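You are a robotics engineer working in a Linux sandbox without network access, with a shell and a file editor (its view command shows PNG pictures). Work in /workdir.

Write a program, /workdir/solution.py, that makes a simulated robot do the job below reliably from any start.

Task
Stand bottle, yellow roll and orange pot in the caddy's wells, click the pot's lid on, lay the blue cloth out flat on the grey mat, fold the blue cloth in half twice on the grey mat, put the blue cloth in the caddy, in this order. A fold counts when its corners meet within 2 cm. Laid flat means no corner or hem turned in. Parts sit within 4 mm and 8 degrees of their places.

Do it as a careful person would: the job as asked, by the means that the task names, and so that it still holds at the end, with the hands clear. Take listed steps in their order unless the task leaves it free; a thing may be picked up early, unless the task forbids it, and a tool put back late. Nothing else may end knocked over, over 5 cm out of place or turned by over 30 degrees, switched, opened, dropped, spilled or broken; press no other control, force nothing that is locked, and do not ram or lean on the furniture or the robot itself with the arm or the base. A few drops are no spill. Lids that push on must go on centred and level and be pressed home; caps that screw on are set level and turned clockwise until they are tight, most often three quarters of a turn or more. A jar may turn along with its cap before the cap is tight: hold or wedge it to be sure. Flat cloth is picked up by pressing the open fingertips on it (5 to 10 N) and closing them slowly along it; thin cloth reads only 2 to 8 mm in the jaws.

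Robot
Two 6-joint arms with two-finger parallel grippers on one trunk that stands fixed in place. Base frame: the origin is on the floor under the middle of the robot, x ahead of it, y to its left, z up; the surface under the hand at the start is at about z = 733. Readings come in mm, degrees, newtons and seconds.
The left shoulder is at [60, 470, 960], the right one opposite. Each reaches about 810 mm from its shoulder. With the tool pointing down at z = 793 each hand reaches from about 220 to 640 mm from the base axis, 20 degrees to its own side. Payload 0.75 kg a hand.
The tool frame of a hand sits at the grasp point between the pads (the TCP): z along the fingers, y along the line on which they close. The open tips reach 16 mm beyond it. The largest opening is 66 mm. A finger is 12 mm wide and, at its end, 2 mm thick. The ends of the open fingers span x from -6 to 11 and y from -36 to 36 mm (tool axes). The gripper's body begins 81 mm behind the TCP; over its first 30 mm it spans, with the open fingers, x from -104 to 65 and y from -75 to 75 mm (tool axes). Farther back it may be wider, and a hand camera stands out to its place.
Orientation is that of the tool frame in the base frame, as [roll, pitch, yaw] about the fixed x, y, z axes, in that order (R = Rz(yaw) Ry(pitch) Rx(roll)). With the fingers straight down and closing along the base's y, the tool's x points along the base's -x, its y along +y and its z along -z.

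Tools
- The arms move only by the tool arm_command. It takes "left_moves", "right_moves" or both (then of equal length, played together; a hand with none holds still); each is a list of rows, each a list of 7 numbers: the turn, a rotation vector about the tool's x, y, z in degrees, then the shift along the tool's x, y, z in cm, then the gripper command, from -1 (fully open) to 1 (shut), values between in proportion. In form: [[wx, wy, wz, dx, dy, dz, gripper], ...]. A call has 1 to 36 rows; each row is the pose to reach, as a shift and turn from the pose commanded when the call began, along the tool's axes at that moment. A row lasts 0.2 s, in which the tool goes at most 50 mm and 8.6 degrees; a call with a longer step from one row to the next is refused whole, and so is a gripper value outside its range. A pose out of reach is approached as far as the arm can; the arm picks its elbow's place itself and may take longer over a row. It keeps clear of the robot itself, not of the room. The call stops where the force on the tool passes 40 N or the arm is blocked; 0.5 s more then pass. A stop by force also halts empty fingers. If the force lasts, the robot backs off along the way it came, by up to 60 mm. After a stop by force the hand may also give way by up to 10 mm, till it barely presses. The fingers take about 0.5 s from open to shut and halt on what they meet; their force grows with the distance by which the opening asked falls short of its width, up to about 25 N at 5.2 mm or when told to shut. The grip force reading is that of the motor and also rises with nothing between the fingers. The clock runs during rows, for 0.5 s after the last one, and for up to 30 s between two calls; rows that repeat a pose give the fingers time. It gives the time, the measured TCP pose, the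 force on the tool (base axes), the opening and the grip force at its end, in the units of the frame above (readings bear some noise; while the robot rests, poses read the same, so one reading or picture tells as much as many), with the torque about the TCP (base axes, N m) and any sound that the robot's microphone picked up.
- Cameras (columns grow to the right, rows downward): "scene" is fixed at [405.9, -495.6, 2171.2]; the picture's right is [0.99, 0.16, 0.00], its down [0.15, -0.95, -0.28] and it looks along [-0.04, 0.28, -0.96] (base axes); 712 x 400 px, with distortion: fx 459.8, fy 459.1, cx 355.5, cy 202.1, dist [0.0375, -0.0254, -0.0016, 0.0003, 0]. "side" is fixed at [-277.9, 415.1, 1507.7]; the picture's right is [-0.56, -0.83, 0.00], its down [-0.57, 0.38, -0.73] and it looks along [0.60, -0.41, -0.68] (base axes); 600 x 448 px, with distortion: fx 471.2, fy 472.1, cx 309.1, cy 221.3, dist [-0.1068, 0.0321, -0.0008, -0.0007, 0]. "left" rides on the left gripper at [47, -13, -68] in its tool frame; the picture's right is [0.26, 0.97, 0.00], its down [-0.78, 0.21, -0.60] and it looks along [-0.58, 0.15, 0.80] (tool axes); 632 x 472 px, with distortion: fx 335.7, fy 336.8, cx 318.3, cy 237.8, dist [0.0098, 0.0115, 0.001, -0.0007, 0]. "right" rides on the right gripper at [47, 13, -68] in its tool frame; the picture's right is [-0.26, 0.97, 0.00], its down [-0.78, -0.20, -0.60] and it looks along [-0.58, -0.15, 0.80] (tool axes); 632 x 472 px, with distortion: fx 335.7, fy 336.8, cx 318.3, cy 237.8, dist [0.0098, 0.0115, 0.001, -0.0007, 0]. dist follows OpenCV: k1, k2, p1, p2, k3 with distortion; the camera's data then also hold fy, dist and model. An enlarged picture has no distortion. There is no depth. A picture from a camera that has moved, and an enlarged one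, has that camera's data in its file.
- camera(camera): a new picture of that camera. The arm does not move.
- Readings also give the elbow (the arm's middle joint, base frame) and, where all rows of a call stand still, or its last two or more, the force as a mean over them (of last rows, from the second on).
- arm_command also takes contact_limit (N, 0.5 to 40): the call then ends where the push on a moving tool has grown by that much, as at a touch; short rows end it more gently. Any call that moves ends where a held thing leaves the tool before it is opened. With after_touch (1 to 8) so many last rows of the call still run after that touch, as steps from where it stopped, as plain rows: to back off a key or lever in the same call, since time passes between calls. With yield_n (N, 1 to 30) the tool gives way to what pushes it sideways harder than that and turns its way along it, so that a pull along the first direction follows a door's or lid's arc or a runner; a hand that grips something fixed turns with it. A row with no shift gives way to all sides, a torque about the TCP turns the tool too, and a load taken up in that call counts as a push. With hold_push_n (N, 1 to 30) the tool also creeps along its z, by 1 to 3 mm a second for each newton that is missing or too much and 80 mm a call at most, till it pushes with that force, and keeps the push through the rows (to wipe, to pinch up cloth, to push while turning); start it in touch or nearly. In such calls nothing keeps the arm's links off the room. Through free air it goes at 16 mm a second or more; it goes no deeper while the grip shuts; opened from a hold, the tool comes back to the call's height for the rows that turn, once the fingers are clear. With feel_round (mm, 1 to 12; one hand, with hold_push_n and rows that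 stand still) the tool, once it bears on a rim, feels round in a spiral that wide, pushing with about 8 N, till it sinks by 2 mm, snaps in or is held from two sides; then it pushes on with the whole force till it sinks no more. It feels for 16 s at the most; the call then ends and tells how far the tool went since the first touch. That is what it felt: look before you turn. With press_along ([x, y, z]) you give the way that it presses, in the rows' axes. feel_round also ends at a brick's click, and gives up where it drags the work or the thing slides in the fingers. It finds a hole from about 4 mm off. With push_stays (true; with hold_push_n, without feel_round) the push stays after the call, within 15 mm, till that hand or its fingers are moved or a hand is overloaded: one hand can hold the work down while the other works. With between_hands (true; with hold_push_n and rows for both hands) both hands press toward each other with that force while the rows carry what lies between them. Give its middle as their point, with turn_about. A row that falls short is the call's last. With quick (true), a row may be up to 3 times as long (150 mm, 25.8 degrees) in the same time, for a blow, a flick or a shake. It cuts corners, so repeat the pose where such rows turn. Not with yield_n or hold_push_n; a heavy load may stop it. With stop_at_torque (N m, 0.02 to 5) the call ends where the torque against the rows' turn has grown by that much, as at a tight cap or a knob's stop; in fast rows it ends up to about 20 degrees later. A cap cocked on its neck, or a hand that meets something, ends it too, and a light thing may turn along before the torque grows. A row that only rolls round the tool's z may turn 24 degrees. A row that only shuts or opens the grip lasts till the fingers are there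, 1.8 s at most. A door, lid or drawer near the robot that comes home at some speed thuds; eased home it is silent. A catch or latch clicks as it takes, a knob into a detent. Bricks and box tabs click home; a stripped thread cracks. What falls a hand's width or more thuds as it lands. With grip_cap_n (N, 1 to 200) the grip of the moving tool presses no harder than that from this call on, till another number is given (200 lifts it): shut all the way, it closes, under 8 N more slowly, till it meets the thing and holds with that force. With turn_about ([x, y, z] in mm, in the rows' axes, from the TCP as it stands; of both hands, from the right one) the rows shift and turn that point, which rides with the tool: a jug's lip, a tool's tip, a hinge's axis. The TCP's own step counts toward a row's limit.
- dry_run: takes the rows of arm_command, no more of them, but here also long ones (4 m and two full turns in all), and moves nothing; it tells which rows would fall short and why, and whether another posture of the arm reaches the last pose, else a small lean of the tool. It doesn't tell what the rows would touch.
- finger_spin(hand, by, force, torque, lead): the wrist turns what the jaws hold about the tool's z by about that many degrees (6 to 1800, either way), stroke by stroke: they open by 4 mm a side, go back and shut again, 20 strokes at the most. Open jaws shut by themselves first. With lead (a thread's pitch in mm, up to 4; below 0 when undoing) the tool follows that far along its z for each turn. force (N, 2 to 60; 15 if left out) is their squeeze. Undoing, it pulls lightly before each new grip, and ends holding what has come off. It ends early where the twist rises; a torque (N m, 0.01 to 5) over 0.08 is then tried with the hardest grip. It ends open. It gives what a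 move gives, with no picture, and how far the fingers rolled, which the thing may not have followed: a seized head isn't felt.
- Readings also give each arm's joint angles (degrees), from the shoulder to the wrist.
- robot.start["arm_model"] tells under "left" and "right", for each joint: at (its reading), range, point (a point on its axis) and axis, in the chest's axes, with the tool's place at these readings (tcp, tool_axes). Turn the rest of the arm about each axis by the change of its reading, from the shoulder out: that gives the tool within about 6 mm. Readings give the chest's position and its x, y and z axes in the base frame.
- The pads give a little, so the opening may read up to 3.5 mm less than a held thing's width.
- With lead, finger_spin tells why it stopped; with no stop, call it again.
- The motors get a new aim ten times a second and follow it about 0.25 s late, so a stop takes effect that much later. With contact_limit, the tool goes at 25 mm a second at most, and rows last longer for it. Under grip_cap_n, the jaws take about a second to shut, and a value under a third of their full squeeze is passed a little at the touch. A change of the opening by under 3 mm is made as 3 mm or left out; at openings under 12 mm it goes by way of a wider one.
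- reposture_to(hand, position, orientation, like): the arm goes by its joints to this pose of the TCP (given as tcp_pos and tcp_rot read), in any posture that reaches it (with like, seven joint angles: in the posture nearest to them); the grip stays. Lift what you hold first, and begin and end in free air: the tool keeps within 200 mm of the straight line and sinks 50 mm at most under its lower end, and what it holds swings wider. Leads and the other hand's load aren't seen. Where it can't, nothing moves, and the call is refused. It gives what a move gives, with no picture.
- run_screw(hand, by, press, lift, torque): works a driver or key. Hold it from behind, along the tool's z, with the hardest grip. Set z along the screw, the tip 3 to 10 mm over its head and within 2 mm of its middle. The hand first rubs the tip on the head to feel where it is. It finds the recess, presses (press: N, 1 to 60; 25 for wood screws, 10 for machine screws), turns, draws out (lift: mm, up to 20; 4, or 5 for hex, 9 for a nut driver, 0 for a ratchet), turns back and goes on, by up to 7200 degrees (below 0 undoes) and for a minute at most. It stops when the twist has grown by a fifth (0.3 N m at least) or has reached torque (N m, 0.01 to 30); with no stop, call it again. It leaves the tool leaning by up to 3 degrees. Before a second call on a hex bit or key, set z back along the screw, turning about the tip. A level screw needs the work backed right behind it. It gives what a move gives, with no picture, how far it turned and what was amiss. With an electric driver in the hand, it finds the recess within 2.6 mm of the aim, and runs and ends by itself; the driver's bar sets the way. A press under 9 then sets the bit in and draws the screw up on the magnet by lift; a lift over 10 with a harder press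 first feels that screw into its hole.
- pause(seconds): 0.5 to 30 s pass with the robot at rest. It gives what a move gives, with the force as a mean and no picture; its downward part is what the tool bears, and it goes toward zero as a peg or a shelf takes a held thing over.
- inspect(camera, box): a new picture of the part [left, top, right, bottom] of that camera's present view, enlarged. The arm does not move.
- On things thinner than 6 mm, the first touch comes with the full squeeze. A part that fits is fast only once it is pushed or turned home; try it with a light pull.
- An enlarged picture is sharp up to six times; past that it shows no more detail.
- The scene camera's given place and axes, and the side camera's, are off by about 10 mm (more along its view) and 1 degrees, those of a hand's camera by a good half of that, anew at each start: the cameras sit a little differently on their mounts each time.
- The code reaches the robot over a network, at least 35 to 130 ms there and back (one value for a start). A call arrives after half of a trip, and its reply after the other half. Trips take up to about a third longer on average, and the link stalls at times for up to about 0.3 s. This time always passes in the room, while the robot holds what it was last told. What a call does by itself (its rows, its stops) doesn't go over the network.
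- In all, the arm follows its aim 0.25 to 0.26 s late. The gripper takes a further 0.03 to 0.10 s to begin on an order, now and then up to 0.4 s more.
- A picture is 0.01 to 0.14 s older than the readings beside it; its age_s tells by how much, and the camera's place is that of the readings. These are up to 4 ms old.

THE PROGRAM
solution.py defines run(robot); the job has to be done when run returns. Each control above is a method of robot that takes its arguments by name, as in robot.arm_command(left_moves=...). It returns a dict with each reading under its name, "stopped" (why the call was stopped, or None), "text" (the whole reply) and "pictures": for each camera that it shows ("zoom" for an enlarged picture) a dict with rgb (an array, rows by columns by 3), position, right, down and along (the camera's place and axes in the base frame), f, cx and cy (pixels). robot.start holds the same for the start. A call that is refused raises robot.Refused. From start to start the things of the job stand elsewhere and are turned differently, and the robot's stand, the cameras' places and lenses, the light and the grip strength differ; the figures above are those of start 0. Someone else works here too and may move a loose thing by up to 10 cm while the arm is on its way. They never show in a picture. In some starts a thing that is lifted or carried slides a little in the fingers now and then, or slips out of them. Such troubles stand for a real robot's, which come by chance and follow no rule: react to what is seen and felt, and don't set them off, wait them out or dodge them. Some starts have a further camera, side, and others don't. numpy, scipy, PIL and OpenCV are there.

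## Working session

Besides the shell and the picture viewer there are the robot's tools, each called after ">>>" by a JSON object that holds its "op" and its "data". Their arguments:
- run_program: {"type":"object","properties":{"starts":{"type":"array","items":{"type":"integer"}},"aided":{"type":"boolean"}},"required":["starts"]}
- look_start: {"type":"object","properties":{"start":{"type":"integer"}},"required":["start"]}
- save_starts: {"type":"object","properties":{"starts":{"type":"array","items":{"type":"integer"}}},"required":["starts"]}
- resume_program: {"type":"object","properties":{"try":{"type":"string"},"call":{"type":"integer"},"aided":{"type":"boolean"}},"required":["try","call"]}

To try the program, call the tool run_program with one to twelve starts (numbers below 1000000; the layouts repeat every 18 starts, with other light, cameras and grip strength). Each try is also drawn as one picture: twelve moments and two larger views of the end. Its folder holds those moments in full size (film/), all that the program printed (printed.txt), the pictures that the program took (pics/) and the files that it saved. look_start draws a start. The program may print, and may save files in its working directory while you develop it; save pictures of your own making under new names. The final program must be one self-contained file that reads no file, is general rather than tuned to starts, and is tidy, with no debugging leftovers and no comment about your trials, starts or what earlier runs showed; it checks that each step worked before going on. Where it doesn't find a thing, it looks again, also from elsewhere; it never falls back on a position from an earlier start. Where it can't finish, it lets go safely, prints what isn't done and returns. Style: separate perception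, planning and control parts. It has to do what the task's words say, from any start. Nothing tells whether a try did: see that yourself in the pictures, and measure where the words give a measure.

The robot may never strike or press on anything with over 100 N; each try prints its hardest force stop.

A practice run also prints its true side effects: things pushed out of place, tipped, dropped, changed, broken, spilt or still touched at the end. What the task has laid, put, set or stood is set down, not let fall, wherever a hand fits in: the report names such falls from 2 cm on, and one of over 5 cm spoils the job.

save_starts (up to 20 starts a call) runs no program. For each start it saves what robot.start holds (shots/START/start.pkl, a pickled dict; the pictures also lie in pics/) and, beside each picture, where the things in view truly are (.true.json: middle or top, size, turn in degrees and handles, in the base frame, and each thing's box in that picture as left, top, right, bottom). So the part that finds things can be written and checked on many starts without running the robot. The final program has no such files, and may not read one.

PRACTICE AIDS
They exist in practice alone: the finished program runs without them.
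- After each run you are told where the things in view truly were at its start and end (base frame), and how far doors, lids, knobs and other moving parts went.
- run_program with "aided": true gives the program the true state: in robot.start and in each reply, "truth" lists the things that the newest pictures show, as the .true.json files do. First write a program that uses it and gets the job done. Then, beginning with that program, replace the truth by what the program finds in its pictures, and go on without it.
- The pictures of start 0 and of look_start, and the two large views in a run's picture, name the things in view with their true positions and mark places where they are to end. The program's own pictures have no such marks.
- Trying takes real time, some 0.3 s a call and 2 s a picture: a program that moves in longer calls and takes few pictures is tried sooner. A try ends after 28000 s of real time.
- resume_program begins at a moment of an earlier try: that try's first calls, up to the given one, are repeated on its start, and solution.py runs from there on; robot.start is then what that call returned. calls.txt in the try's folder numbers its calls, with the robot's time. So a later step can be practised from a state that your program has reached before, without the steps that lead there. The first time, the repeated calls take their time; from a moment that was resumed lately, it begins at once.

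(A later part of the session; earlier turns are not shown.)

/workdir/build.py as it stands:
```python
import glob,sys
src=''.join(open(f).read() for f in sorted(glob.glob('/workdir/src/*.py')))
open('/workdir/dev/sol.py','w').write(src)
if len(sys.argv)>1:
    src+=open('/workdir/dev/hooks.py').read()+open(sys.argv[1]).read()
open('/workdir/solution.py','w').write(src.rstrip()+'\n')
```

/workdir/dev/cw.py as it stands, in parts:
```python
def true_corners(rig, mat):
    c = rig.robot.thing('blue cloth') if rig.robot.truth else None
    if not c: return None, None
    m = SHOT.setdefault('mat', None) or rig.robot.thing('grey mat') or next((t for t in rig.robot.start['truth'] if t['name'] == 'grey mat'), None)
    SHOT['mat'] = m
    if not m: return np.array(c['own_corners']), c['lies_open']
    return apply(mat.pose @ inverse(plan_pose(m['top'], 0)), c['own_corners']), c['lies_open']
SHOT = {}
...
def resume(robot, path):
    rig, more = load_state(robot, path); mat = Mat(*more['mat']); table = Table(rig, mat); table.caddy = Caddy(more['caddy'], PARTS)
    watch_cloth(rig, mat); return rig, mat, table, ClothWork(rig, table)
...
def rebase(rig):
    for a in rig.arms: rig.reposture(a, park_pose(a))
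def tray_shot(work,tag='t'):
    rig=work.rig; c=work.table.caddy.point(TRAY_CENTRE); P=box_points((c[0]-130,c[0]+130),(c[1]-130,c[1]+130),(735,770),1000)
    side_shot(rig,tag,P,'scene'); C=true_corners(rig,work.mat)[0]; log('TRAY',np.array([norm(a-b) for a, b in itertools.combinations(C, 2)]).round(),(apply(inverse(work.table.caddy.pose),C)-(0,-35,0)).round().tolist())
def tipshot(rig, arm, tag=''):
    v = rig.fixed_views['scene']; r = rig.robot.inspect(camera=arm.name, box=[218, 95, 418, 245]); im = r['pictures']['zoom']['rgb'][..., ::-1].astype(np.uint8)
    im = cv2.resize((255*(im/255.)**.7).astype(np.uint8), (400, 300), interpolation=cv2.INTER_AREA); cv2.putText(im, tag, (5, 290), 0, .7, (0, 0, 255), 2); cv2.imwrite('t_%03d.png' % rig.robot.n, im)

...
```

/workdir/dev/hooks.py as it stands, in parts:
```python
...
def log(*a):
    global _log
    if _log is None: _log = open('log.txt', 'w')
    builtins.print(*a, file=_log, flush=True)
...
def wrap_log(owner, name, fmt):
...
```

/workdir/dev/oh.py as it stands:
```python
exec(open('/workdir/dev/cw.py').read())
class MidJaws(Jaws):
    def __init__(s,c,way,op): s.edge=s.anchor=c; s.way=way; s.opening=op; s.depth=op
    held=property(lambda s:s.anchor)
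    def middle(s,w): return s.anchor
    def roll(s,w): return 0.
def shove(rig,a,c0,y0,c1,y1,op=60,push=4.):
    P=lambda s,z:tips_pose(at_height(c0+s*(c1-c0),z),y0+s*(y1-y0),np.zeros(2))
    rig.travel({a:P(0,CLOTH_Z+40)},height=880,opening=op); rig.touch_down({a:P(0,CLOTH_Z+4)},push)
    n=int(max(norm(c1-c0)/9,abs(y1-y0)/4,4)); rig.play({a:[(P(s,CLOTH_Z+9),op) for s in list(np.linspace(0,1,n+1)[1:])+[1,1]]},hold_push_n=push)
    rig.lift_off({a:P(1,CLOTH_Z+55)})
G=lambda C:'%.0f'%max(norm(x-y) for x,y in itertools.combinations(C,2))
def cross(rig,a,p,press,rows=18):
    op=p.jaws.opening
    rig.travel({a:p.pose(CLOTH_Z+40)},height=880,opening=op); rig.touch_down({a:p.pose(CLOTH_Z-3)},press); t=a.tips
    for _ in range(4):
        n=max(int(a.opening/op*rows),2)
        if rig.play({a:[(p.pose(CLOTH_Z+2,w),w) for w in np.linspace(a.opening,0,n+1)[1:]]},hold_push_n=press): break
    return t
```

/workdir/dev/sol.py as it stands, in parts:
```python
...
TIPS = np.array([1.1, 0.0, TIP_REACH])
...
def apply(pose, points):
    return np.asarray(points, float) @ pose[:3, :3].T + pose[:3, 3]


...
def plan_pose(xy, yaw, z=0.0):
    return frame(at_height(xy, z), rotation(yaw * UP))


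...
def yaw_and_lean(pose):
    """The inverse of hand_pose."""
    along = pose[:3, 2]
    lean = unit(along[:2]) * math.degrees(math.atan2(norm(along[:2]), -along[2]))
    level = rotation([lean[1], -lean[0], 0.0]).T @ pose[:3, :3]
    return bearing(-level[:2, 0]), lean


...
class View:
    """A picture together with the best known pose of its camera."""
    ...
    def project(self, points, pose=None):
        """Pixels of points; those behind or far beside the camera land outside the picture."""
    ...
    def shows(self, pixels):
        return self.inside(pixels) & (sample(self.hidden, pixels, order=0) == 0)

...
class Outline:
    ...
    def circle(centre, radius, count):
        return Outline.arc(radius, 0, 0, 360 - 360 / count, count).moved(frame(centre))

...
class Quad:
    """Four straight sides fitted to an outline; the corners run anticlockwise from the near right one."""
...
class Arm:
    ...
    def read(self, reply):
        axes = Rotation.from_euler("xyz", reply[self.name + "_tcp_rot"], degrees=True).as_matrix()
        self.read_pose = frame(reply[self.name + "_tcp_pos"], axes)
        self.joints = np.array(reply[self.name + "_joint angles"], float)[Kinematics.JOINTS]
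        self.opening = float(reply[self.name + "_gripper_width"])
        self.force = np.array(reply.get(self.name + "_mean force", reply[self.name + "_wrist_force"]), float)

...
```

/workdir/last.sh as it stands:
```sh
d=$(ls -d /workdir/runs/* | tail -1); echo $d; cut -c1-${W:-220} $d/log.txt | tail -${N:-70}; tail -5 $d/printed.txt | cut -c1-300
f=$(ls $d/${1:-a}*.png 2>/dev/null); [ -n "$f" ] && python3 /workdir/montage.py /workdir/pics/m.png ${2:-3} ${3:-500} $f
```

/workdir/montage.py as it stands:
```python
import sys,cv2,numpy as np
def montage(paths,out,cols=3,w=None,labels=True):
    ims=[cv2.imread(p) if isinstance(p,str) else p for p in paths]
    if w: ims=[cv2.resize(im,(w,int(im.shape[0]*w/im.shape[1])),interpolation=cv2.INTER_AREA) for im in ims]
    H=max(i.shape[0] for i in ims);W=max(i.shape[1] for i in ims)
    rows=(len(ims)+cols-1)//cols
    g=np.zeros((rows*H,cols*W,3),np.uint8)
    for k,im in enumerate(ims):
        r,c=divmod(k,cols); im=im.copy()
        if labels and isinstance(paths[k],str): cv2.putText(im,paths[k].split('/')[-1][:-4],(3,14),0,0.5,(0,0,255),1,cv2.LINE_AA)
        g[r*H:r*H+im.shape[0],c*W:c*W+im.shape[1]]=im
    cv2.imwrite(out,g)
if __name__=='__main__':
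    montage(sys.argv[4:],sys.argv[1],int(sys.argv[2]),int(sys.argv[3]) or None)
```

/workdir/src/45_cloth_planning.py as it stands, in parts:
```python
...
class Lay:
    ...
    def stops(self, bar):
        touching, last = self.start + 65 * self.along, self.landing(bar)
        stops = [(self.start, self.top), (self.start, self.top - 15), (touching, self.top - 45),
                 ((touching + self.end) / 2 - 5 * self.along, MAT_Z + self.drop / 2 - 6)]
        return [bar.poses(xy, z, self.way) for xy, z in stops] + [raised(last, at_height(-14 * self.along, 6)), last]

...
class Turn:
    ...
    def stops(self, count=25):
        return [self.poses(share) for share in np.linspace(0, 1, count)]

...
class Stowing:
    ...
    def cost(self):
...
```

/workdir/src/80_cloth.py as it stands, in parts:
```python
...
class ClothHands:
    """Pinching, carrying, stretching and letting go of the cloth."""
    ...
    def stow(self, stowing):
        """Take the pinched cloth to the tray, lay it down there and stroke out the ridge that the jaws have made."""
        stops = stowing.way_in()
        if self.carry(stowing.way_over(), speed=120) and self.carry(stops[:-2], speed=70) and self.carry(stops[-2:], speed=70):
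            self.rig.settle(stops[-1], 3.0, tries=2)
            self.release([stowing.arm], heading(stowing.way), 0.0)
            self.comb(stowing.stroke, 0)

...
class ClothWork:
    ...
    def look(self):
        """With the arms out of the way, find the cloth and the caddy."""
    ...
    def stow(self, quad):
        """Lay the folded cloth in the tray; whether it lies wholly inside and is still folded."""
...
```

```bash
cd /workdir && cat src/70_parts.py src/40_planning.py
```

```text
# =============================================================================
# Control: keeping track of the table
# =============================================================================

class Table:
    """Where the things were last seen."""

    def __init__(self, rig, mat):
        self.rig, self.mat = rig, mat
        self.caddy, self.parts, self.cloth_posts = None, {}, []
        far = mat.centre[0] + MAT_SIDE / 2 + WALL_BEYOND_MAT
        self.zones = [((220, mat.centre[1] + y0), (far, mat.centre[1] + y1))
                      for y0, y1 in ((120, 500), (-220, 200), (-620, -140))]

    @property
    def stowed(self):
        return self.caddy.stowed if self.caddy else []

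    def floor(self, xy):
        return np.where(self.caddy.covers(xy), FLOOR_Z, self.mat.floor(xy))

    def zone_view(self, zone, camera):
        (x0, y0), (x1, y1) = zone
        return self.rig.close_up(box_points((x0, x1), (y0, y1), (TABLE_Z, 830), 1000), camera)

    def survey(self):
        """With the arms out of the way, find the caddy, the parts that are in it and the others."""
        park(self.rig)
        views, self.parts = [], {}
        for camera in self.rig.fixed_views:
            views += [(self.zone_view(zone, camera), zone) for zone in self.zones]
            if camera == "scene":
                self._note_caddy(views)
                self.note_cloth(*views[0])
            unsure = [part for part in self.stowed if find_seated(views[2][0], part, self.caddy.seat(part)) is None]
            for part in PARTS:
                if part not in self.parts and (part not in self.stowed or part in unsure):
                    self._note_part(part, views[-3:])
            if all(part in self.parts or part in self.stowed for part in PARTS):
                break

    def _note_caddy(self, views):
        for view, zone in views[::-1]:
            caddy = find_caddy(view, *zone, self.stowed)
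            if caddy:
                self.caddy = caddy
                return
        raise Failure("the caddy was not found")

    def _note_part(self, part, views):
        def best(lying):
            finds = [find_part(view, part, (low[0], max(low[1], self.mat.centre[1] - 490)), high, self.floor, lying)
                     for view, (low, high) in views]
            return max(finds, key=lambda find: find[0])

        share, pose = best(False)
        if share < 0.75 and part is not LID:
            share, pose = max((share, pose), best(True), key=lambda find: find[0])
        if share > SEEN:
            if norm((pose[:3, 3] - self.caddy.seat(part))[:2]) < 8 and part is not LID:
                self.stowed.extend({part} - set(self.stowed))
            elif part not in self.stowed or (share > 0.7 and norm((pose[:3, 3] - self.caddy.seat(part))[:2]) > 45):
                self.parts[part] = pose
                self.caddy.stowed = [other for other in self.stowed if other is not part]

    def note_cloth(self, view, zone):
        blue, grid = plan_image(view, colour_field(view, "blue"), *zone, 5.0, 745.0)
        cloth = ndimage.binary_opening(blue > 0.5, iterations=4)
        self.cloth_posts = [(*xy, 20, 790) for xy in grid[::4, ::4][cloth[::4, ::4]]]

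    def obstacles(self, without=None):
        walls = Outline.polygon(TRAY_CENTRE + rectangle(TRAY_HALF, TRAY_HALF), 0, 18).points
        posts = self.cloth_posts + [(*self.caddy.point(xy)[:2], 7, RIM_Z) for xy in walls]
        for part in PARTS:
            posts.append((*self.caddy.seat(part)[:2], part.radius + 4, RIM_Z))
            pose = frame(self.caddy.seat(part)) if part in self.stowed else self.parts.get(part)
            if part is not without and pose is not None:
                top = part.hull(pose)[:, 2].max()
                posts += [(*apply(pose, UP * z)[:2], part.radius, top) for z in np.linspace(0, part.height, 4)]
        return Obstacles(self.mat, posts)

    def refit_caddy(self, view, hold):
        """Take the caddy's place from a hand camera's picture; False if that doesn't show it there."""
        for part in self.stowed:
            view.hide(part.hull(frame(self.caddy.seat(part))), margin=4)
        view.hide(hold.part.hull(hold.pose), margin=2)
        caddy, share = self.caddy.fitted(view, least_seen=0.12)
        if share > 0.45:
            self.caddy = caddy
        return share > 0.45

    def follow_caddy(self):
        """With the arms out of the way, keep up with the caddy's place, though the cloth may cover some of it."""
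        view = self.zone_view(self.zones[2], "scene")
        caddy, share = self.caddy.fitted(view)
        self.caddy = caddy if share > 0.6 else find_caddy(view, *self.zones[2], self.stowed) or self.caddy

    def caddy_stayed(self):
        """Whether a fixed camera shows the caddy where it was, though an arm may hide some of it."""
        for camera in self.rig.fixed_views:
            caddy, share = self.caddy.fitted(self.zone_view(self.zones[2], camera))
            if share > 0.3 and norm(caddy.seat(POT) - self.caddy.seat(POT)) < 5:
                return True
        return False


# =============================================================================
# Control: putting the round parts in the caddy
# =============================================================================

class Mishap(Exception):
    """Something isn't where it was, or has left the hand: look again and go on from there."""


class Stower:
    """Brings the round parts to the caddy: the left hand passes them over the mat to the right one."""

    TRIES = 12
    CARRY_HEIGHT = 14.0

    def __init__(self, rig, table):
        self.rig, self.table = rig, table

    def stow(self, part):
        table = self.table
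        for _ in range(self.TRIES):
            if part in table.stowed:
                return
            try:
                if part in table.parts:
                    self._advance(part, table.parts[part])
            except Mishap as mishap:
                print(f"{mishap}; looking again")
            table.survey()
        if part not in table.stowed:
            raise Failure(f"the {part.name} could not be put in its place")

    def _advance(self, part, pose):
        """Take the part one stage further."""
        rig, table = self.rig, self.table
        obstacles, seat = table.obstacles(part), table.caddy.seat(part)
        facing = bearing(table.caddy.point((0, 40)) - seat)
        arms = (rig.right, rig.left) if table.mat.local(pose[:2, 3])[1] < 100 else (rig.left, rig.right)
        for arm in arms:
            goal = seat if arm is rig.right else relay_spot(table.mat, obstacles)

            def planner(pose):
                if tilt(pose) > 45:
                    return plan_righting(arm, part, pose, obstacles)
                return plan_transfer(arm, part, pose[:3, 3], goal, obstacles, facing if arm is rig.right else None)

            if planner(pose):
                hold, yaw = self._take(arm, part, pose, planner)
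                if yaw is None:
                    self._put_aside(hold, "lay on its side")
                elif arm is rig.left:
                    self._carry(hold, goal, yaw)
                    self._set_down(hold, goal, yaw)
                else:
                    self._insert(hold, yaw)
                return
        raise Mishap(f"neither hand reaches the {part.name}")

    @staticmethod
    def _depth(part):
        return 7.0 if part is LID else RIM_Z - FLOOR_Z

    def _take(self, arm, part, pose, planner):
        """Look at the part from just above it, then grip it; returns the hold and the hand's yaw for the goal."""
        rig, table, lying, plan = self.rig, self.table, tilt(pose) > 45, None
        over = 14 + (part.radius if lying else part.height - part.grip_height)
        for _ in range(6):
            if plan is None:
                plan = planner(pose)
                if plan is None:
                    raise Mishap(f"the {part.name} is out of this hand's reach")
                hover = shifted(grasp_pose(part, pose, *plan[:2]), (over + 24) * UP)
                rig.travel({arm: within_reach(arm, hover)}, opening=part_opening(part), rest=2)
            share, seen = find_part(rig.hand_view(arm), part, pose[:2, 3] - 130, pose[:2, 3] + 130, table.floor, lying)
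            if share < SEEN:
                raise Mishap(f"the {part.name} is no longer where it was")
            moved = max(norm(apply(seen, z * UP)[:2] - apply(pose, z * UP)[:2]) for z in (0, part.height))
            pose = frame(at_height(seen[:2, 3], table.floor(seen[:2, 3]) + lying * part.radius), seen[:3, :3])
            grasp = grasp_pose(part, pose, *plan[:2])
            if moved > 12:
                plan = None
            elif moved < 2.5 and pose_gap(arm.pose, shifted(grasp, over * UP))[0] < 4:
                break
            else:
                rig.go(arm, shifted(grasp, over * UP), tolerance=1.5, speed=80, rest=1)
        else:
            raise Mishap(f"the hand could not be brought over the {part.name}")
        if not rig.go(arm, shifted(grasp, 8 * UP), speed=80, contact_limit=14):
            raise Mishap(f"the fingers met something beside the {part.name}")
        rig.go(arm, grasp, speed=40, rest=1)
        rig.set_opening([arm], part.grip_width + 4, rows=2)
        rig.set_opening([arm], 0, pressing=True)
        if abs(arm.opening - part.grip_width) > 5:
            rig.set_opening([arm], part_opening(part))
            raise Mishap(f"the {part.name} was missed")
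        grip = inverse(arm.pose) @ pose
        grip[1, 3] -= apply(grip, part.grip_height * UP)[1]
        return Hold(arm, part, arm.pose @ grip), plan[2]

    def _check(self, hold):
        if hold.lost:
            self._let_go(hold, FULL_OPENING)
            raise Mishap(f"the {hold.part.name} has slipped out of the hand")

    def _look_at(self, hold):
        """A picture from the hand, which also tells how the part now sits in it."""
        self._check(hold)
        view = self.rig.hand_view(hold.arm)
        pose = find_held(view, hold.part, hold.arm.pose, [hold.arm.pose @ hold.first_grip, hold.pose])
        if pose is not None:
            hold.grip = inverse(hold.arm.pose) @ pose
        return view

    def _watch(self, hold):
        view = self._look_at(hold)
        if hold.loose:
            self._put_aside(hold, "slid in the fingers")
        return view

    def _carry(self, hold, goal, yaw):
        """Carry the part low, round what stands in the way and watching it, till it hangs over the goal."""
        arm, part = hold.arm, hold.part
        obstacles = self.table.obstacles(part)
        start_yaw = arm.unwound(yaw_and_lean(arm.pose)[0], arm.pose)
        way = obstacles.low_way(hold.foot[:2], goal, part.radius) + UP * self.CARRY_HEIGHT
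        yaws = start_yaw + (yaw - start_yaw) * np.maximum(np.linspace(-1.5, 1, len(way)), 0)
        hands = [hold.hand_for(foot, turn) for foot, turn in zip(way, yaws)]
        rises = [max(obstacles.raised(pose, arm.opening)[2, 3] - pose[2, 3]
                     for pose in (arm.between(a, b, share) for share in (0, 0.33, 0.67, 1)))
                 for a, b in zip(hands, hands[1:])]
        for k, (foot, turn) in enumerate(zip(way, yaws)):
            foot = foot + UP * max(rises[max(k - 1, 0):k + 1])
            self.rig.go(arm, within_reach(arm, hold.hand_for(foot, turn), 3), speed=120)
            view = self._watch(hold)
            if goal[2] > RIM_Z - 1 and norm(foot[:2] - goal[:2]) < 120:
                self.table.refit_caddy(view, hold)

    def _put_aside(self, hold, trouble):
        """Right the part and stand it on the nearest free spot, to look round and grip it anew."""
        arm, part = hold.arm, hold.part
        obstacles = self.table.obstacles(part)
        self._look_at(hold)
        here = apply(hold.pose, part.grip_height * UP)[:2]
        spot = obstacles.free_spot(here, part.radius)
        spot = at_height(spot, self.table.floor(spot))
        top = obstacles.top(np.linspace(here, spot[:2], 9), part.radius + 5).max() + self.CARRY_HEIGHT
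        yaw = righting_yaw(hold, spot, obstacles)
        over = hold.hand_for(at_height(spot, top), yaw)
        level = max(over[2, 3], arm.position[2] + top - part.hull(hold.pose)[:, 2].min())
        way = [obstacles.raised(frame(at_height(pose[:2, 3], level), pose[:3, :3]), arm.opening)
               for pose in (arm.between(arm.aim, over, share) for share in np.linspace(0, 1, 4))]
        self.rig.go(arm, [within_reach(arm, pose, 3) for pose in way], speed=80, rest=1)
        self._set_down(hold, spot, yaw)
        raise Mishap(f"the {part.name} {trouble} and was set down")

    def _set_down(self, hold, spot, yaw):
        for _ in range(3):
            self.rig.go(hold.arm, hold.hand_for(spot + 7 * UP, yaw), speed=50, rest=1)
            self._look_at(hold)
            if tilt(hold.pose) < 3 and hold.foot[2] > spot[2] + 2:
                break
        self.rig.go(hold.arm, hold.hand_for(spot - 2 * UP, yaw), speed=25, rest=1, pressing=True)
        self._check(hold)
        self._let_go(hold, part_opening(hold.part) + 8 * hold.loose)

    def _let_go(self, hold, opening):
        arm, part = hold.arm, hold.part
        self.rig.play({arm: [(arm.aim, width) for width in (arm.opening, arm.opening + 6, opening)]}, pressing=True)
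        clear = shifted(arm.pose, UP * max(10.0, part.hull(hold.pose)[:, 2].max() + 16 - arm.tips[2]))
        self.rig.go(arm, within_reach(arm, clear, 3), speed=60, rest=1)

    def _align(self, hold, yaw):
        """Bring the part's foot over the mouth of its place, seeing both in one picture."""
        for _ in range(3):
            if not self.table.refit_caddy(self._watch(hold), hold) and not self.table.caddy_stayed():
                self._put_aside(hold, "has no caddy under it")
            mouth = self.table.caddy.seat(hold.part) + UP * (self._depth(hold.part) + 5)
            if norm((hold.foot - mouth)[:2]) < 1.5 and abs(hold.foot[2] - mouth[2]) < 2.5 and tilt(hold.pose) < 1.5:
                break
            self.rig.go(hold.arm, hold.hand_for(mouth, yaw), tolerance=1.2, speed=40, rest=1)

    def _feed(self, hold, yaw):
        """Lower the part by small steps, steering against its drift; whether it has gone into the mouth."""
        seat, depth, lead = self.table.caddy.seat(hold.part), self._depth(hold.part), np.zeros(3)
        for below in range(-2, 13, 2):
            self.rig.go(hold.arm, hold.hand_for(seat + lead + UP * (depth - below), yaw), speed=20, rest=1, pressing=True)
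            self._check(hold)
            if hold.foot[2] < seat[2] + depth - (2.5 if hold.part is LID else 6):
                return True
            if hold.arm.force[2] > 12:
                break
            lead[:2] += 0.7 * (seat - hold.foot)[:2]
        return False

    def _press_home(self, hold):
        """Push the part straight down; whether it has come to its seat, the lid with a snap."""
        rig, arm, seat = self.rig, hold.arm, self.table.caddy.seat(hold.part)
        home = shifted(arm.aim, UP * (seat[2] - apply(arm.aim, hold.grip[:3, 3])[2]))
        for beyond in (3, 7, 12, 18, 25, 33) if hold.part is LID else (3, 8):
            free = rig.go(arm, shifted(home, -beyond * UP), speed=25, rest=2, pressing=True)
            done = "snap" in rig.heard or "click" in rig.heard if hold.part is LID else hold.foot[2] < seat[2] + 2.5
            if done or not free or arm.force[2] > 30:
                break
        rig.go(arm, shifted(home, UP * (arm.position[2] - home[2, 3] - 1)), speed=50, pressing=True)
        return done or (hold.part is LID and hold.foot[2] < seat[2] + 1.5)

    def _insert(self, hold, yaw):
        rig, table, arm, part = self.rig, self.table, hold.arm, hold.part
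        if not table.caddy_stayed():
            self._let_go(hold, part_opening(part))
            raise Mishap("the caddy is no longer where it was")
        self._carry(hold, table.caddy.seat(part) + UP * self._depth(part), yaw)
        for _ in range(6):
            self._align(hold, yaw)
            rig.heard = ""
            if self._feed(hold, yaw) and self._press_home(hold):
                self._let_go(hold, part.grip_width + 10)
                table.stowed.append(part)
                return
            above = table.caddy.seat(part)[2] + self._depth(part) + 8
            rig.go(arm, shifted(arm.aim, UP * (above - apply(arm.aim, hold.grip[:3, 3])[2])), speed=40, rest=1)
        self._put_aside(hold, "would not go in")


# =============================================================================
# Planning: room for the hands
# =============================================================================

WALL_BEYOND_MAT = 35.0
# The gripper's rail, the box on its front, its camera and the wrist, in tool axes.
HAND_BOXES = np.array([((-32, 32), (-75, 75), (-115, -78)), ((-126, -32), (-32, 32), (-150, -90)),
                       ((32, 73), (-30, 30), (-100, -56)), ((-45, 45), (-45, 45), (-230, -111))], float)
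HAND_BODY = np.concatenate([box_points(*box, 30) for box in HAND_BOXES])


def finger_points(opening):
    return np.array([[x, side * (opening / 2 + y), z] for side in (1, -1)
                     for z, x0, x1, y0, y1 in FINGER_SECTIONS for x in (x0, x1) for y in (y0, y1)])


def room_between(poses):
    """The gap between the bodies of two hands."""
    if len(poses) < 2:
        return np.inf
    points = np.concatenate([apply(inverse(a) @ b, HAND_BODY) for a, b in itertools.permutations(poses)])[:, None]
    return np.linalg.norm(points - np.clip(points, HAND_BOXES[..., 0], HAND_BOXES[..., 1]), axis=2).min()


def trunk_clearance(pose):
    """How far the hand is in front of the room that the robot keeps round its stand."""
    body = apply(pose, HAND_BODY)
    return (body[:, 0] - 185 + 0.8 * np.maximum(body[:, 2] - 860, 0)).min()


class Obstacles:
    """What stands on the table, as upright posts (x, y, radius, top), and the wall behind it."""

    def __init__(self, mat, posts=()):
        self.mat, self.posts = mat, np.array([(0, 0, 0, 0), *posts], float)

    def clearance(self, points):
        beside = np.linalg.norm(points[:, None, :2] - self.posts[:, :2], axis=2) - self.posts[:, 2]
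        return min(np.maximum(beside, points[:, 2:] - self.posts[:, 3]).min(), self.wall_clearance(points))

    def wall_clearance(self, points):
        return MAT_SIDE / 2 + WALL_BEYOND_MAT - self.mat.local(points)[:, 0].max()

    def hand_clearance(self, pose, opening):
        body = apply(pose, HAND_BODY)
        return min(self.clearance(np.concatenate([body, apply(pose, finger_points(opening))])),
                   body[:, 2].min() - MAT_Z)

    def top(self, xy, radius):
        """The highest thing within the radius of each point of the plan."""
        near = np.linalg.norm(xy[..., None, :] - self.posts[:, :2], axis=-1) < self.posts[:, 2] + radius
        return np.where(near, self.posts[:, 3], MAT_Z).max(-1, initial=MAT_Z)

    def low_way(self, start, goal, radius, leg=45.0):
        """Stops on a way from start to goal that passes over as little as it can, at the heights to clear."""
        share = np.linspace(0, 1, 17)[:, None]
        vias = np.concatenate([[[(start + goal[:2]) / 2]], plan_grid((270, -460), (620, 470), 25).reshape(-1, 1, 2)])
        ways = np.concatenate([start + share[:-1] * (vias - start), vias + share * (goal[:2] - vias)], 1)
        steps = np.linalg.norm(np.diff(ways, axis=1, prepend=ways[:, :1]), axis=2)
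        ends = np.minimum(np.linalg.norm(ways - start, axis=2), np.linalg.norm(ways - goal[:2], axis=2))
        tops = np.array([self.top(way, radius + np.minimum(3 + 0.5 * end, 22)[:, None]) for way, end in zip(ways, ends)])
        best = (steps * (1 + (tops - MAT_Z) / 6)).sum(1).argmin()
        gone, tops = np.cumsum(steps[best]), tops[best]
        tops[-1] = max(tops[-1], goal[2])
        stops = np.linspace(0, gone[-1], 2 + int(gone[-1] / leg))
        return np.array([[*(np.interp(stop, gone, ways[best, :, k]) for k in (0, 1)),
                          tops[np.abs(gone - stop) < stops[1] + 5].max()] for stop in stops])

    def free_spot(self, near, radius):
        """The nearest place of the plan where a part stands clear of all else, wholly on the mat or wholly off it."""
        spots = (near + plan_grid((-200, -200), (201, 201), 8)).reshape(-1, 2)
        local = self.mat.local(spots)
        free = (self.top(spots, radius + 30) == MAT_Z) & (np.abs(np.abs(local).max(1) - MAT_SIDE / 2) > radius + 4)
        free &= (spots[:, 0] > 275) & (local[:, 0] < 120) & (np.abs(local[:, 1]) < 430)
        return spots[(np.linalg.norm(spots - near, axis=1) + 1000 * ~free).argmin()]

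    def raised(self, pose, opening, room=8.0):
        """The hand's pose, lifted till the hand clears what stands on the table."""
        wanted = min(room, self.hand_clearance(shifted(pose, 150 * UP), opening) - 0.1)
        while self.hand_clearance(pose, opening) < wanted:
            pose = shifted(pose, 5 * UP)
        return pose


def within_reach(arm, pose, slack=8.0):
    """The pose, drawn towards the shoulder if the arm is too short for it."""
    lack = slack - arm.kinematics.slack(pose)
    return shifted(pose, -max(lack, 0.0) * unit(arm.kinematics.shoulder_to_wrist(pose)))


# =============================================================================
# Planning: taking and placing the round parts
# =============================================================================

def part_opening(part):
    return min(part.grip_width + 24.0, FULL_OPENING)


def grasp_pose(part, pose, yaw, lean):
    """The hand's pose on the part, leaning by so many degrees along its yaw."""
    hand = hand_pose(apply(pose, part.grip_height * UP), yaw, lean * heading(yaw))
    return shifted(hand, -hand[:3, :3] @ PADS)


def best_yaw(arm, part, foot, lean, obstacles, opening, facing):
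    """The cost and the yaw of the roomiest hold on the part standing at foot."""
    azimuth, best = arm.kinematics.azimuth(foot), (np.inf, None)
    for yaw in azimuth + np.arange(-150.0, 151.0, 10.0):
        pose = grasp_pose(part, frame(foot), yaw, lean)
        if arm.kinematics.reaches(pose) and arm.kinematics.reaches(shifted(pose, 40 * UP), 4):
            room = obstacles.hand_clearance(pose, opening)
            cost = 0.4 * max(0.0, 17 - room) ** 2 + 0.03 * abs(yaw - azimuth) + 0.08 * abs(wrap(yaw - facing))
            if room > 2 and cost < best[0]:
                best = (cost, yaw)
    return best


def plan_transfer(arm, part, foot, goal, obstacles, facing=None):
    """The hand's yaw for taking the part, its lean, and its yaw at the goal; None if the arm can't do it."""
    best, broadside = (np.inf, None), bearing(goal - foot) + 90
    for lean in (0, 6, 12, 18, 25, 32):
        if lean < best[0]:
            taking = best_yaw(arm, part, foot, lean, obstacles, part_opening(part), broadside)
            placing = best_yaw(arm, part, goal, lean, obstacles, part.grip_width + 10,
                               broadside if facing is None else facing)
            if lean + taking[0] + placing[0] < best[0]:
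                best = (lean + taking[0] + placing[0], (taking[1], lean, placing[1]))
    return best[1]


def plan_righting(arm, part, pose, obstacles):
    """Yaw and lean for taking a lying part, half way to the lean that will stand it up; None if the arm can't."""
    along = bearing(pose[:2, 2])
    for yaw, lean in ((along, -38), (along + 180, 38), (along, -28), (along + 180, 28)):
        hand = grasp_pose(part, pose, yaw, lean)
        if arm.kinematics.reaches(hand) and obstacles.hand_clearance(hand, part_opening(part)) > 0:
            return yaw, lean, None
    return None


def relay_spot(mat, obstacles):
    """A free place on the mat that both arms reach."""
    spots = np.array([mat.point(x, y) for x, y in plan_grid((-140, -140), (0, 141), 10).reshape(-1, 2)])
    spots = spots[obstacles.top(spots, 75) == MAT_Z]
    if not len(spots):
        raise Failure("there is no room on the mat to pass a part from hand to hand")
    return at_height(spots[np.linalg.norm(spots - [335, 0], axis=1).argmin()], MAT_Z)


class Hold:
    """A part in a hand."""

    def __init__(self, arm, part, pose):
        self.arm, self.part, self.grip = arm, part, inverse(arm.pose) @ pose
        self.first_grip = self.grip

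    @property
    def pose(self):
        return self.arm.pose @ self.grip

    @property
    def foot(self):
        return self.pose[:3, 3]

    @property
    def lost(self):
        return self.arm.opening < 0.4 * self.part.grip_width

    @property
    def loose(self):
        """Whether the part has slid or swung too far to be trusted."""
        swung = math.degrees(math.acos(min(1.0, self.grip[:3, 2] @ self.first_grip[:3, 2])))
        at_pads = [apply(inverse(grip), PADS) for grip in (self.grip, self.first_grip)]
        return swung > 12 or norm(at_pads[0][:2]) > 6 or abs(at_pads[0][2] - at_pads[1][2]) > 8

    def hand_for(self, foot, yaw):
        """The hand's pose that has the part upright with its foot at the point."""
        axes = hand_pose(foot, yaw)[:3, :3]
        axes = swing(axes @ self.grip[:3, 2], UP) @ axes
        return frame(foot - axes @ self.grip[:3, 3], axes)


def righting_yaw(hold, spot, obstacles):
    """The yaw nearest to the present one at which the hand can stand its part on the spot."""
    arm = hold.arm
    now = yaw_and_lean(arm.aim)[0]
    for turn in sorted(range(-180, 180, 10), key=abs):
        pose = hold.hand_for(spot, now + turn)
        if arm.kinematics.reaches(pose) and obstacles.hand_clearance(pose, arm.opening + 20) > 4:
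            return now + turn
    return now
```

```bash
cd /workdir && cat > dev/e88.py <<'EOF'
exec(open('/workdir/dev/oh.py').read())
def watch_stow(work):
    rig=work.rig; mat=work.mat
    def TC(): rig.robot.camera(camera='scene'); return true_corners(rig,mat)[0]
    wrap_log(ClothHands,'slide',lambda r,h,stops,*a:(len(stops),[(a_.name,apply(stops[-1][a_],TIPS).round().tolist(),yaw_and_lean(stops[-1][a_])) for a_ in stops[0]],G(TC())))
    wrap_log(None,'plan_stowing',lambda r,p,*a:(r and (r.way,r.lean,r.cost()),'pinch',p.yaw,p.lean,p.jaws.anchor))
    lo=ClothHands._lift_all_layers
    cs=cloth_share
    def share(v,P):
        r=cs(v,P); tipshot(rig,rig.right,'%.2f'%r); C=TC(); log('  lifted',C.round().tolist(),G(C)); return r
    globals()['cloth_share']=share
    rel=ClothHands.release
    def release(h,arms,*a): log('  before release',G(TC())); rel(h,arms,*a); log('  released',G(TC()))
    ClothHands.release=release
def run(robot):
    rig,mat,table,work=resume(robot,'/workdir/runs/107_start40/folded0.pkl'); rebase(rig); SHOT['folding']=1
    watch_stow(work)
    q=Quad(work.look()); log('STOW',work.stow(q)); tray_shot(work)
EOF
python3 build.py dev/e88.py
```

```text
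(no output)
```

>>> {"op": "resume_program", "data": {"try": "107_start40", "call": 605, "aided": true}}

```text
start 40: the program ran to its end; ended at 886 s after 109 calls; force stops 0; side effects: none; picture: runs/116_start40/film.png
truly, at the start (base frame, mm): caddy middle [445.0, -421.0, 745.0], turned 124.0 degrees; small cleaner bottle middle [378.0, 152.0, 782.0], turned -74.0 degrees; bag roll middle [413.0, 332.0, 772.0], turned -99.0 degrees; shard pot middle [305.0, 357.0, 760.0], turned 19.0 degrees; shard pot lid middle [272.0, 181.0, 743.0], turned -93.0 degrees; blue cloth middle [563.0, 232.0, 749.0], its own corners [[578.0, 329.0, 731.0], [577.0, 238.0, 731.0], [502.0, 91.0, 734.0], [646.0, 225.0, 732.0]], 27% lying open; grey mat top [425.0, -71.0, 733.0], turned -90.0 degrees; caddy top [474.0, -402.0, 734.0], turned 124.0 degrees
truly, at the end (base frame, mm): caddy middle [445.0, -421.0, 745.0], turned 124.0 degrees; small cleaner bottle middle [403.0, -535.0, 786.0], turned -1.0 degrees; bag roll middle [320.0, -411.0, 776.0], turned -117.0 degrees; shard pot middle [360.0, -471.0, 764.0], turned -17.0 degrees; shard pot lid middle [360.0, -471.0, 801.0], turned -71.0 degrees; blue cloth middle [456.0, -402.0, 744.0], its own corners [[450.0, -490.0, 735.0], [445.0, -500.0, 742.0], [436.0, -505.0, 739.0], [452.0, -489.0, 736.0]], 23% lying open; grey mat top [425.0, -71.0, 733.0], turned -90.0 degrees; caddy top [474.0, -401.0, 734.0], turned 124.0 degrees
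truly, parts that move: white order box left lid wing turns from 90 (shut) to 0 (open) degrees: 0 at the start, 0 to 0 on the way, 0 at the end; white order box left back ear turns from 90 (shut) to 0 (open) degrees: 0 at the start, 0 to 0 on the way, 0 at the end; white order box lid flap turns from 90 (shut) to 0 (open) degrees: 0 at the start, 0 to 0 on the way, 0 at the end; white order box lid turns from 90 (shut) to 0 (open) degrees: -0 at the start, -0 to -0 on the way, -0 at the end; white order box left side turns from 90 (shut) to 0 (open) degrees: 0 at the start, 0 to 0 on the way, 0 at the end
```

```bash
cd /workdir && sh last.sh '[ta]' 4 400
```

```text
/workdir/runs/116_start40
LOOK 611 0.26 spread 0.26 diam 204 len [145. 150. 155. 149.] skew 3 blunt [0.6 7.7 8.  1.3] wav 1.2 c [-39.  58.] gaps [14. 16.  6. 22.  9. 16.] [[450, 71, 734], [445, 63, 744], [465, 64, 734], [450, 67, 738]]
     .slide 47 [('right', [403.0, -176.0, 738.0], (-83.75014235717671, array([0., 0.])))] 21
LOOK 628 0.27 spread 0.26 diam 205 len [148. 154. 152. 147.] skew 4 blunt [11.3  6.8  1.9  1.2] wav 1.8 c [ -30. -104.] gaps [12. 16.  5. 21.  7. 17.] [[422, -266, 734], [419, -261, 744], [407, -272, 731], [420, -263, 73
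     .slide 5 [('right', [403.0, -179.0, 738.0], (36.17054922620459, array([0., 0.])))] 20
LOOK 643 0.27 spread 0.26 diam 204 len [147. 154. 153. 147.] skew 5 blunt [11.2  6.1  2.7  1.6] wav 1.6 c [ -29. -115.] gaps [13. 16.  5. 20.  8. 16.] [[414, -278, 732], [411, -274, 744], [399, -283, 731], [413, -276, 73
     .plan_stowing (-100.73470445251351, 4, 8.066714189770812) pinch -89.63623540762998 0 [ 403.4 -265. ]
     .cloth_share 0.50
  lifted [[404.0, -246.0, 756.0], [405.0, -244.0, 786.0], [399.0, -254.0, 766.0], [402.0, -240.0, 765.0]] 30
  before release 29
  released 27
   [text] 671 ['stopped in row 7 (right hand): the held thing left the tool; the commanded pose is now the measured one']
     .cloth_share 0.46
  lifted [[401.0, -246.0, 762.0], [403.0, -246.0, 782.0], [396.0, -256.0, 771.0], [401.0, -240.0, 765.0]] 20
  before release 20
  released 30
   [text] 687 ['stopped in row 17 (right hand): the held thing left the tool; the commanded pose is now the measured one']
     .cloth_share 0.00
  lifted [[402.0, -244.0, 767.0], [403.0, -247.0, 780.0], [399.0, -257.0, 782.0], [400.0, -238.0, 769.0]] 23
     .pinch r y-89 l0 -> 3.0
  before release 22
  released 23
LOOK 713 0.23 spread 0.22 diam 196 len [157. 151.  95. 149.] skew 25 blunt [4.7 4.3 7.8 1.9] wav 9.1 c [  33. -329.] gaps [13. 21.  2. 11. 14. 23.] [[459, -485, 735], [454, -495, 742], [445, -500, 739], [461, -484, 736]]
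STOW True
TRAY [13. 21.  2. 11. 14. 23.] [[-60.0, 70.0, 5.0], [-65.0, 80.0, 12.0], [-64.0, 90.0, 9.0], [-60.0, 68.0, 6.0]]
```

View /workdir/pics/m.png

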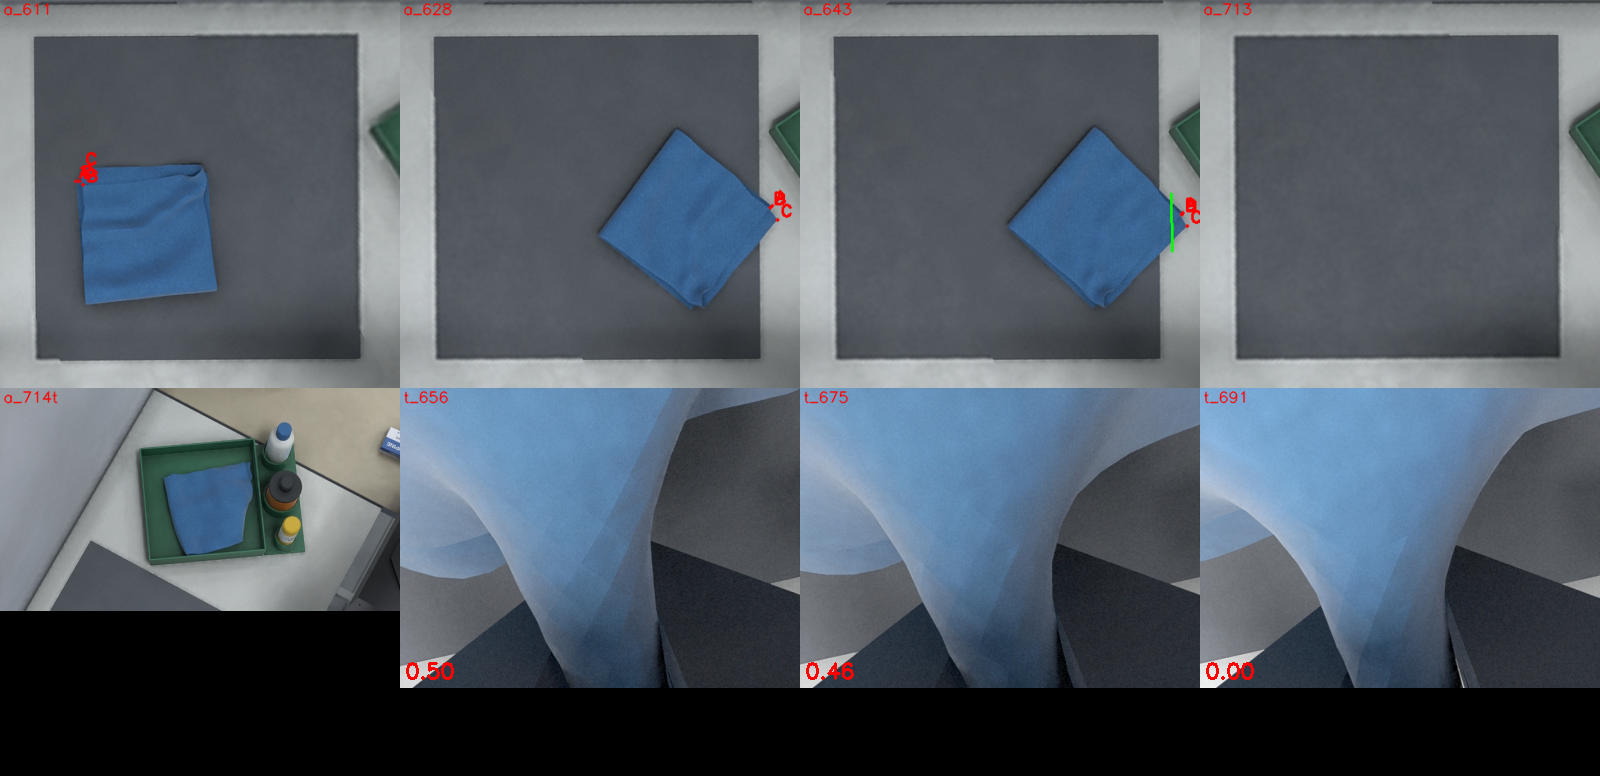

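```bash
cd /workdir && ls runs/116_start40/p_*png && python3 montage.py pics/m.png 2 700 runs/116_start40/p_*png runs/116_start40/a_714t.png
```

```text
runs/116_start40/p_655.png
runs/116_start40/p_674.png
runs/116_start40/p_690.png
```

View /workdir/pics/m.png

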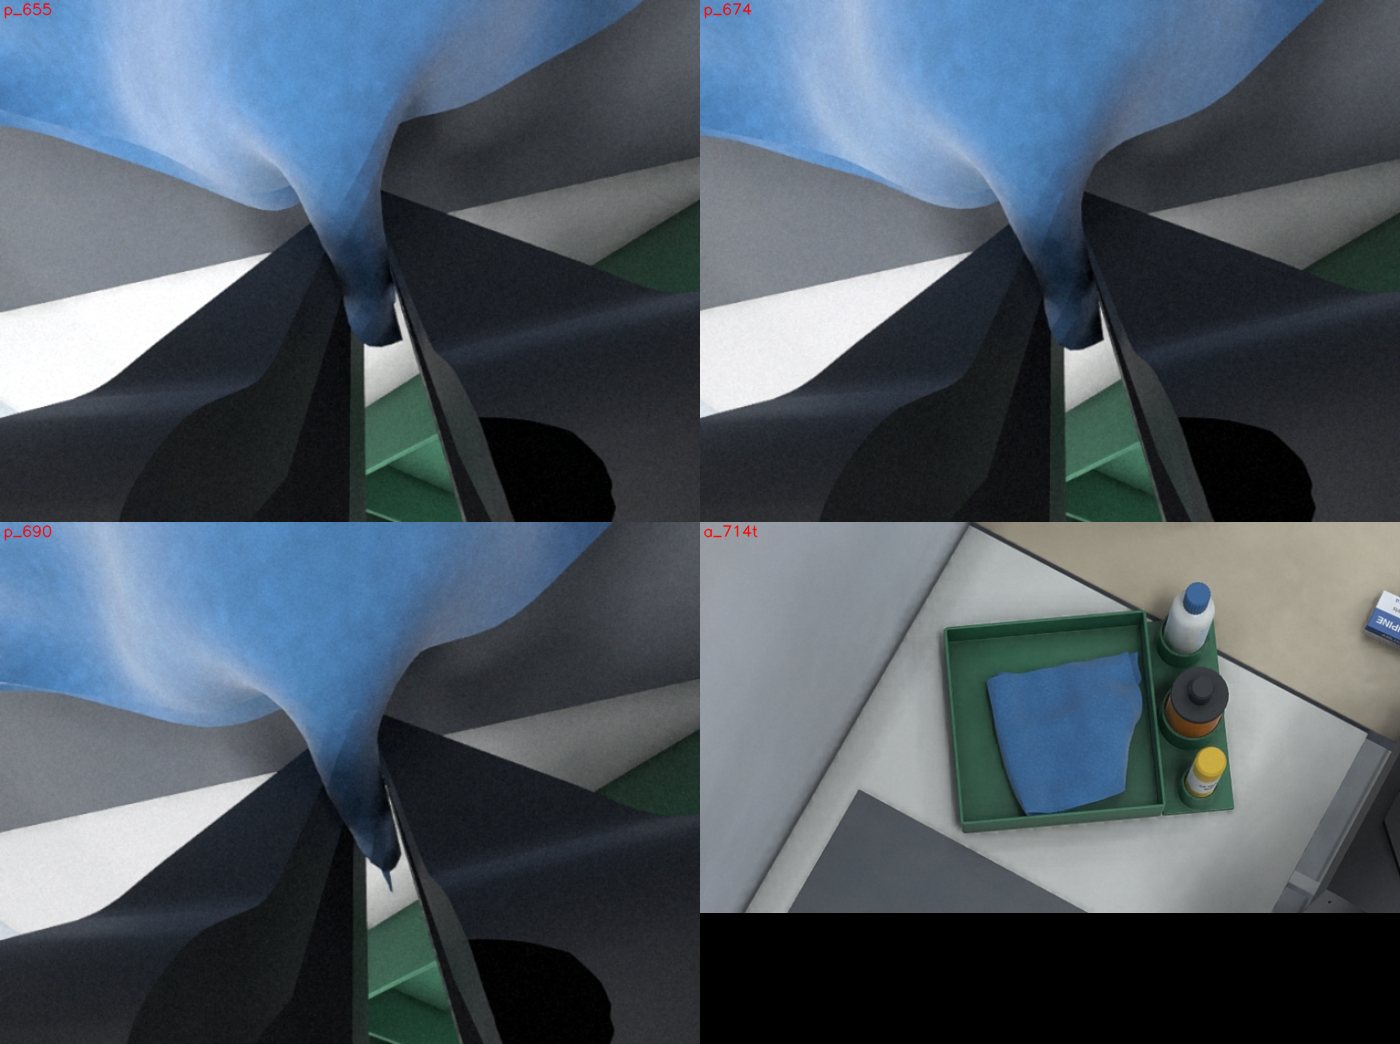

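```bash
cd /workdir && python3 build.py && cat > dev/t61.py <<'EOF'
import pickle,sys
from sol import *
def load(p):
    v=View.__new__(View); v.__dict__.update(pickle.load(open(p+'.view','rb'))); v.rgb=cv2.imread(p+'.png')[...,::-1].astype(np.float32); return v
if __name__=='__main__':
  ims=[]
  for n in (655,690):
    v=load('/workdir/runs/116_start40/p_%d'%n); im=np.ascontiguousarray(v.rgb[...,::-1]).astype(np.uint8)
    for a in range(-20,61,10):
        for b in range(-50,51,10):
            P=apply(plan_pose((403.4,-265.),90.4,735),np.array([[a,b,0.]])); px=v.project(P)
            cv2.circle(im,tuple(px[0].astype(int)),3 if (a,b)!=(10,30) else 6,(0,255,0) if v.shows(px)[0] else (0,0,255),-1)
    ims.append(im)
  cv2.imwrite('/workdir/pics/m.png',np.hstack(ims))
EOF
cd dev && python3 t61.py
```

```text
(no output)
```

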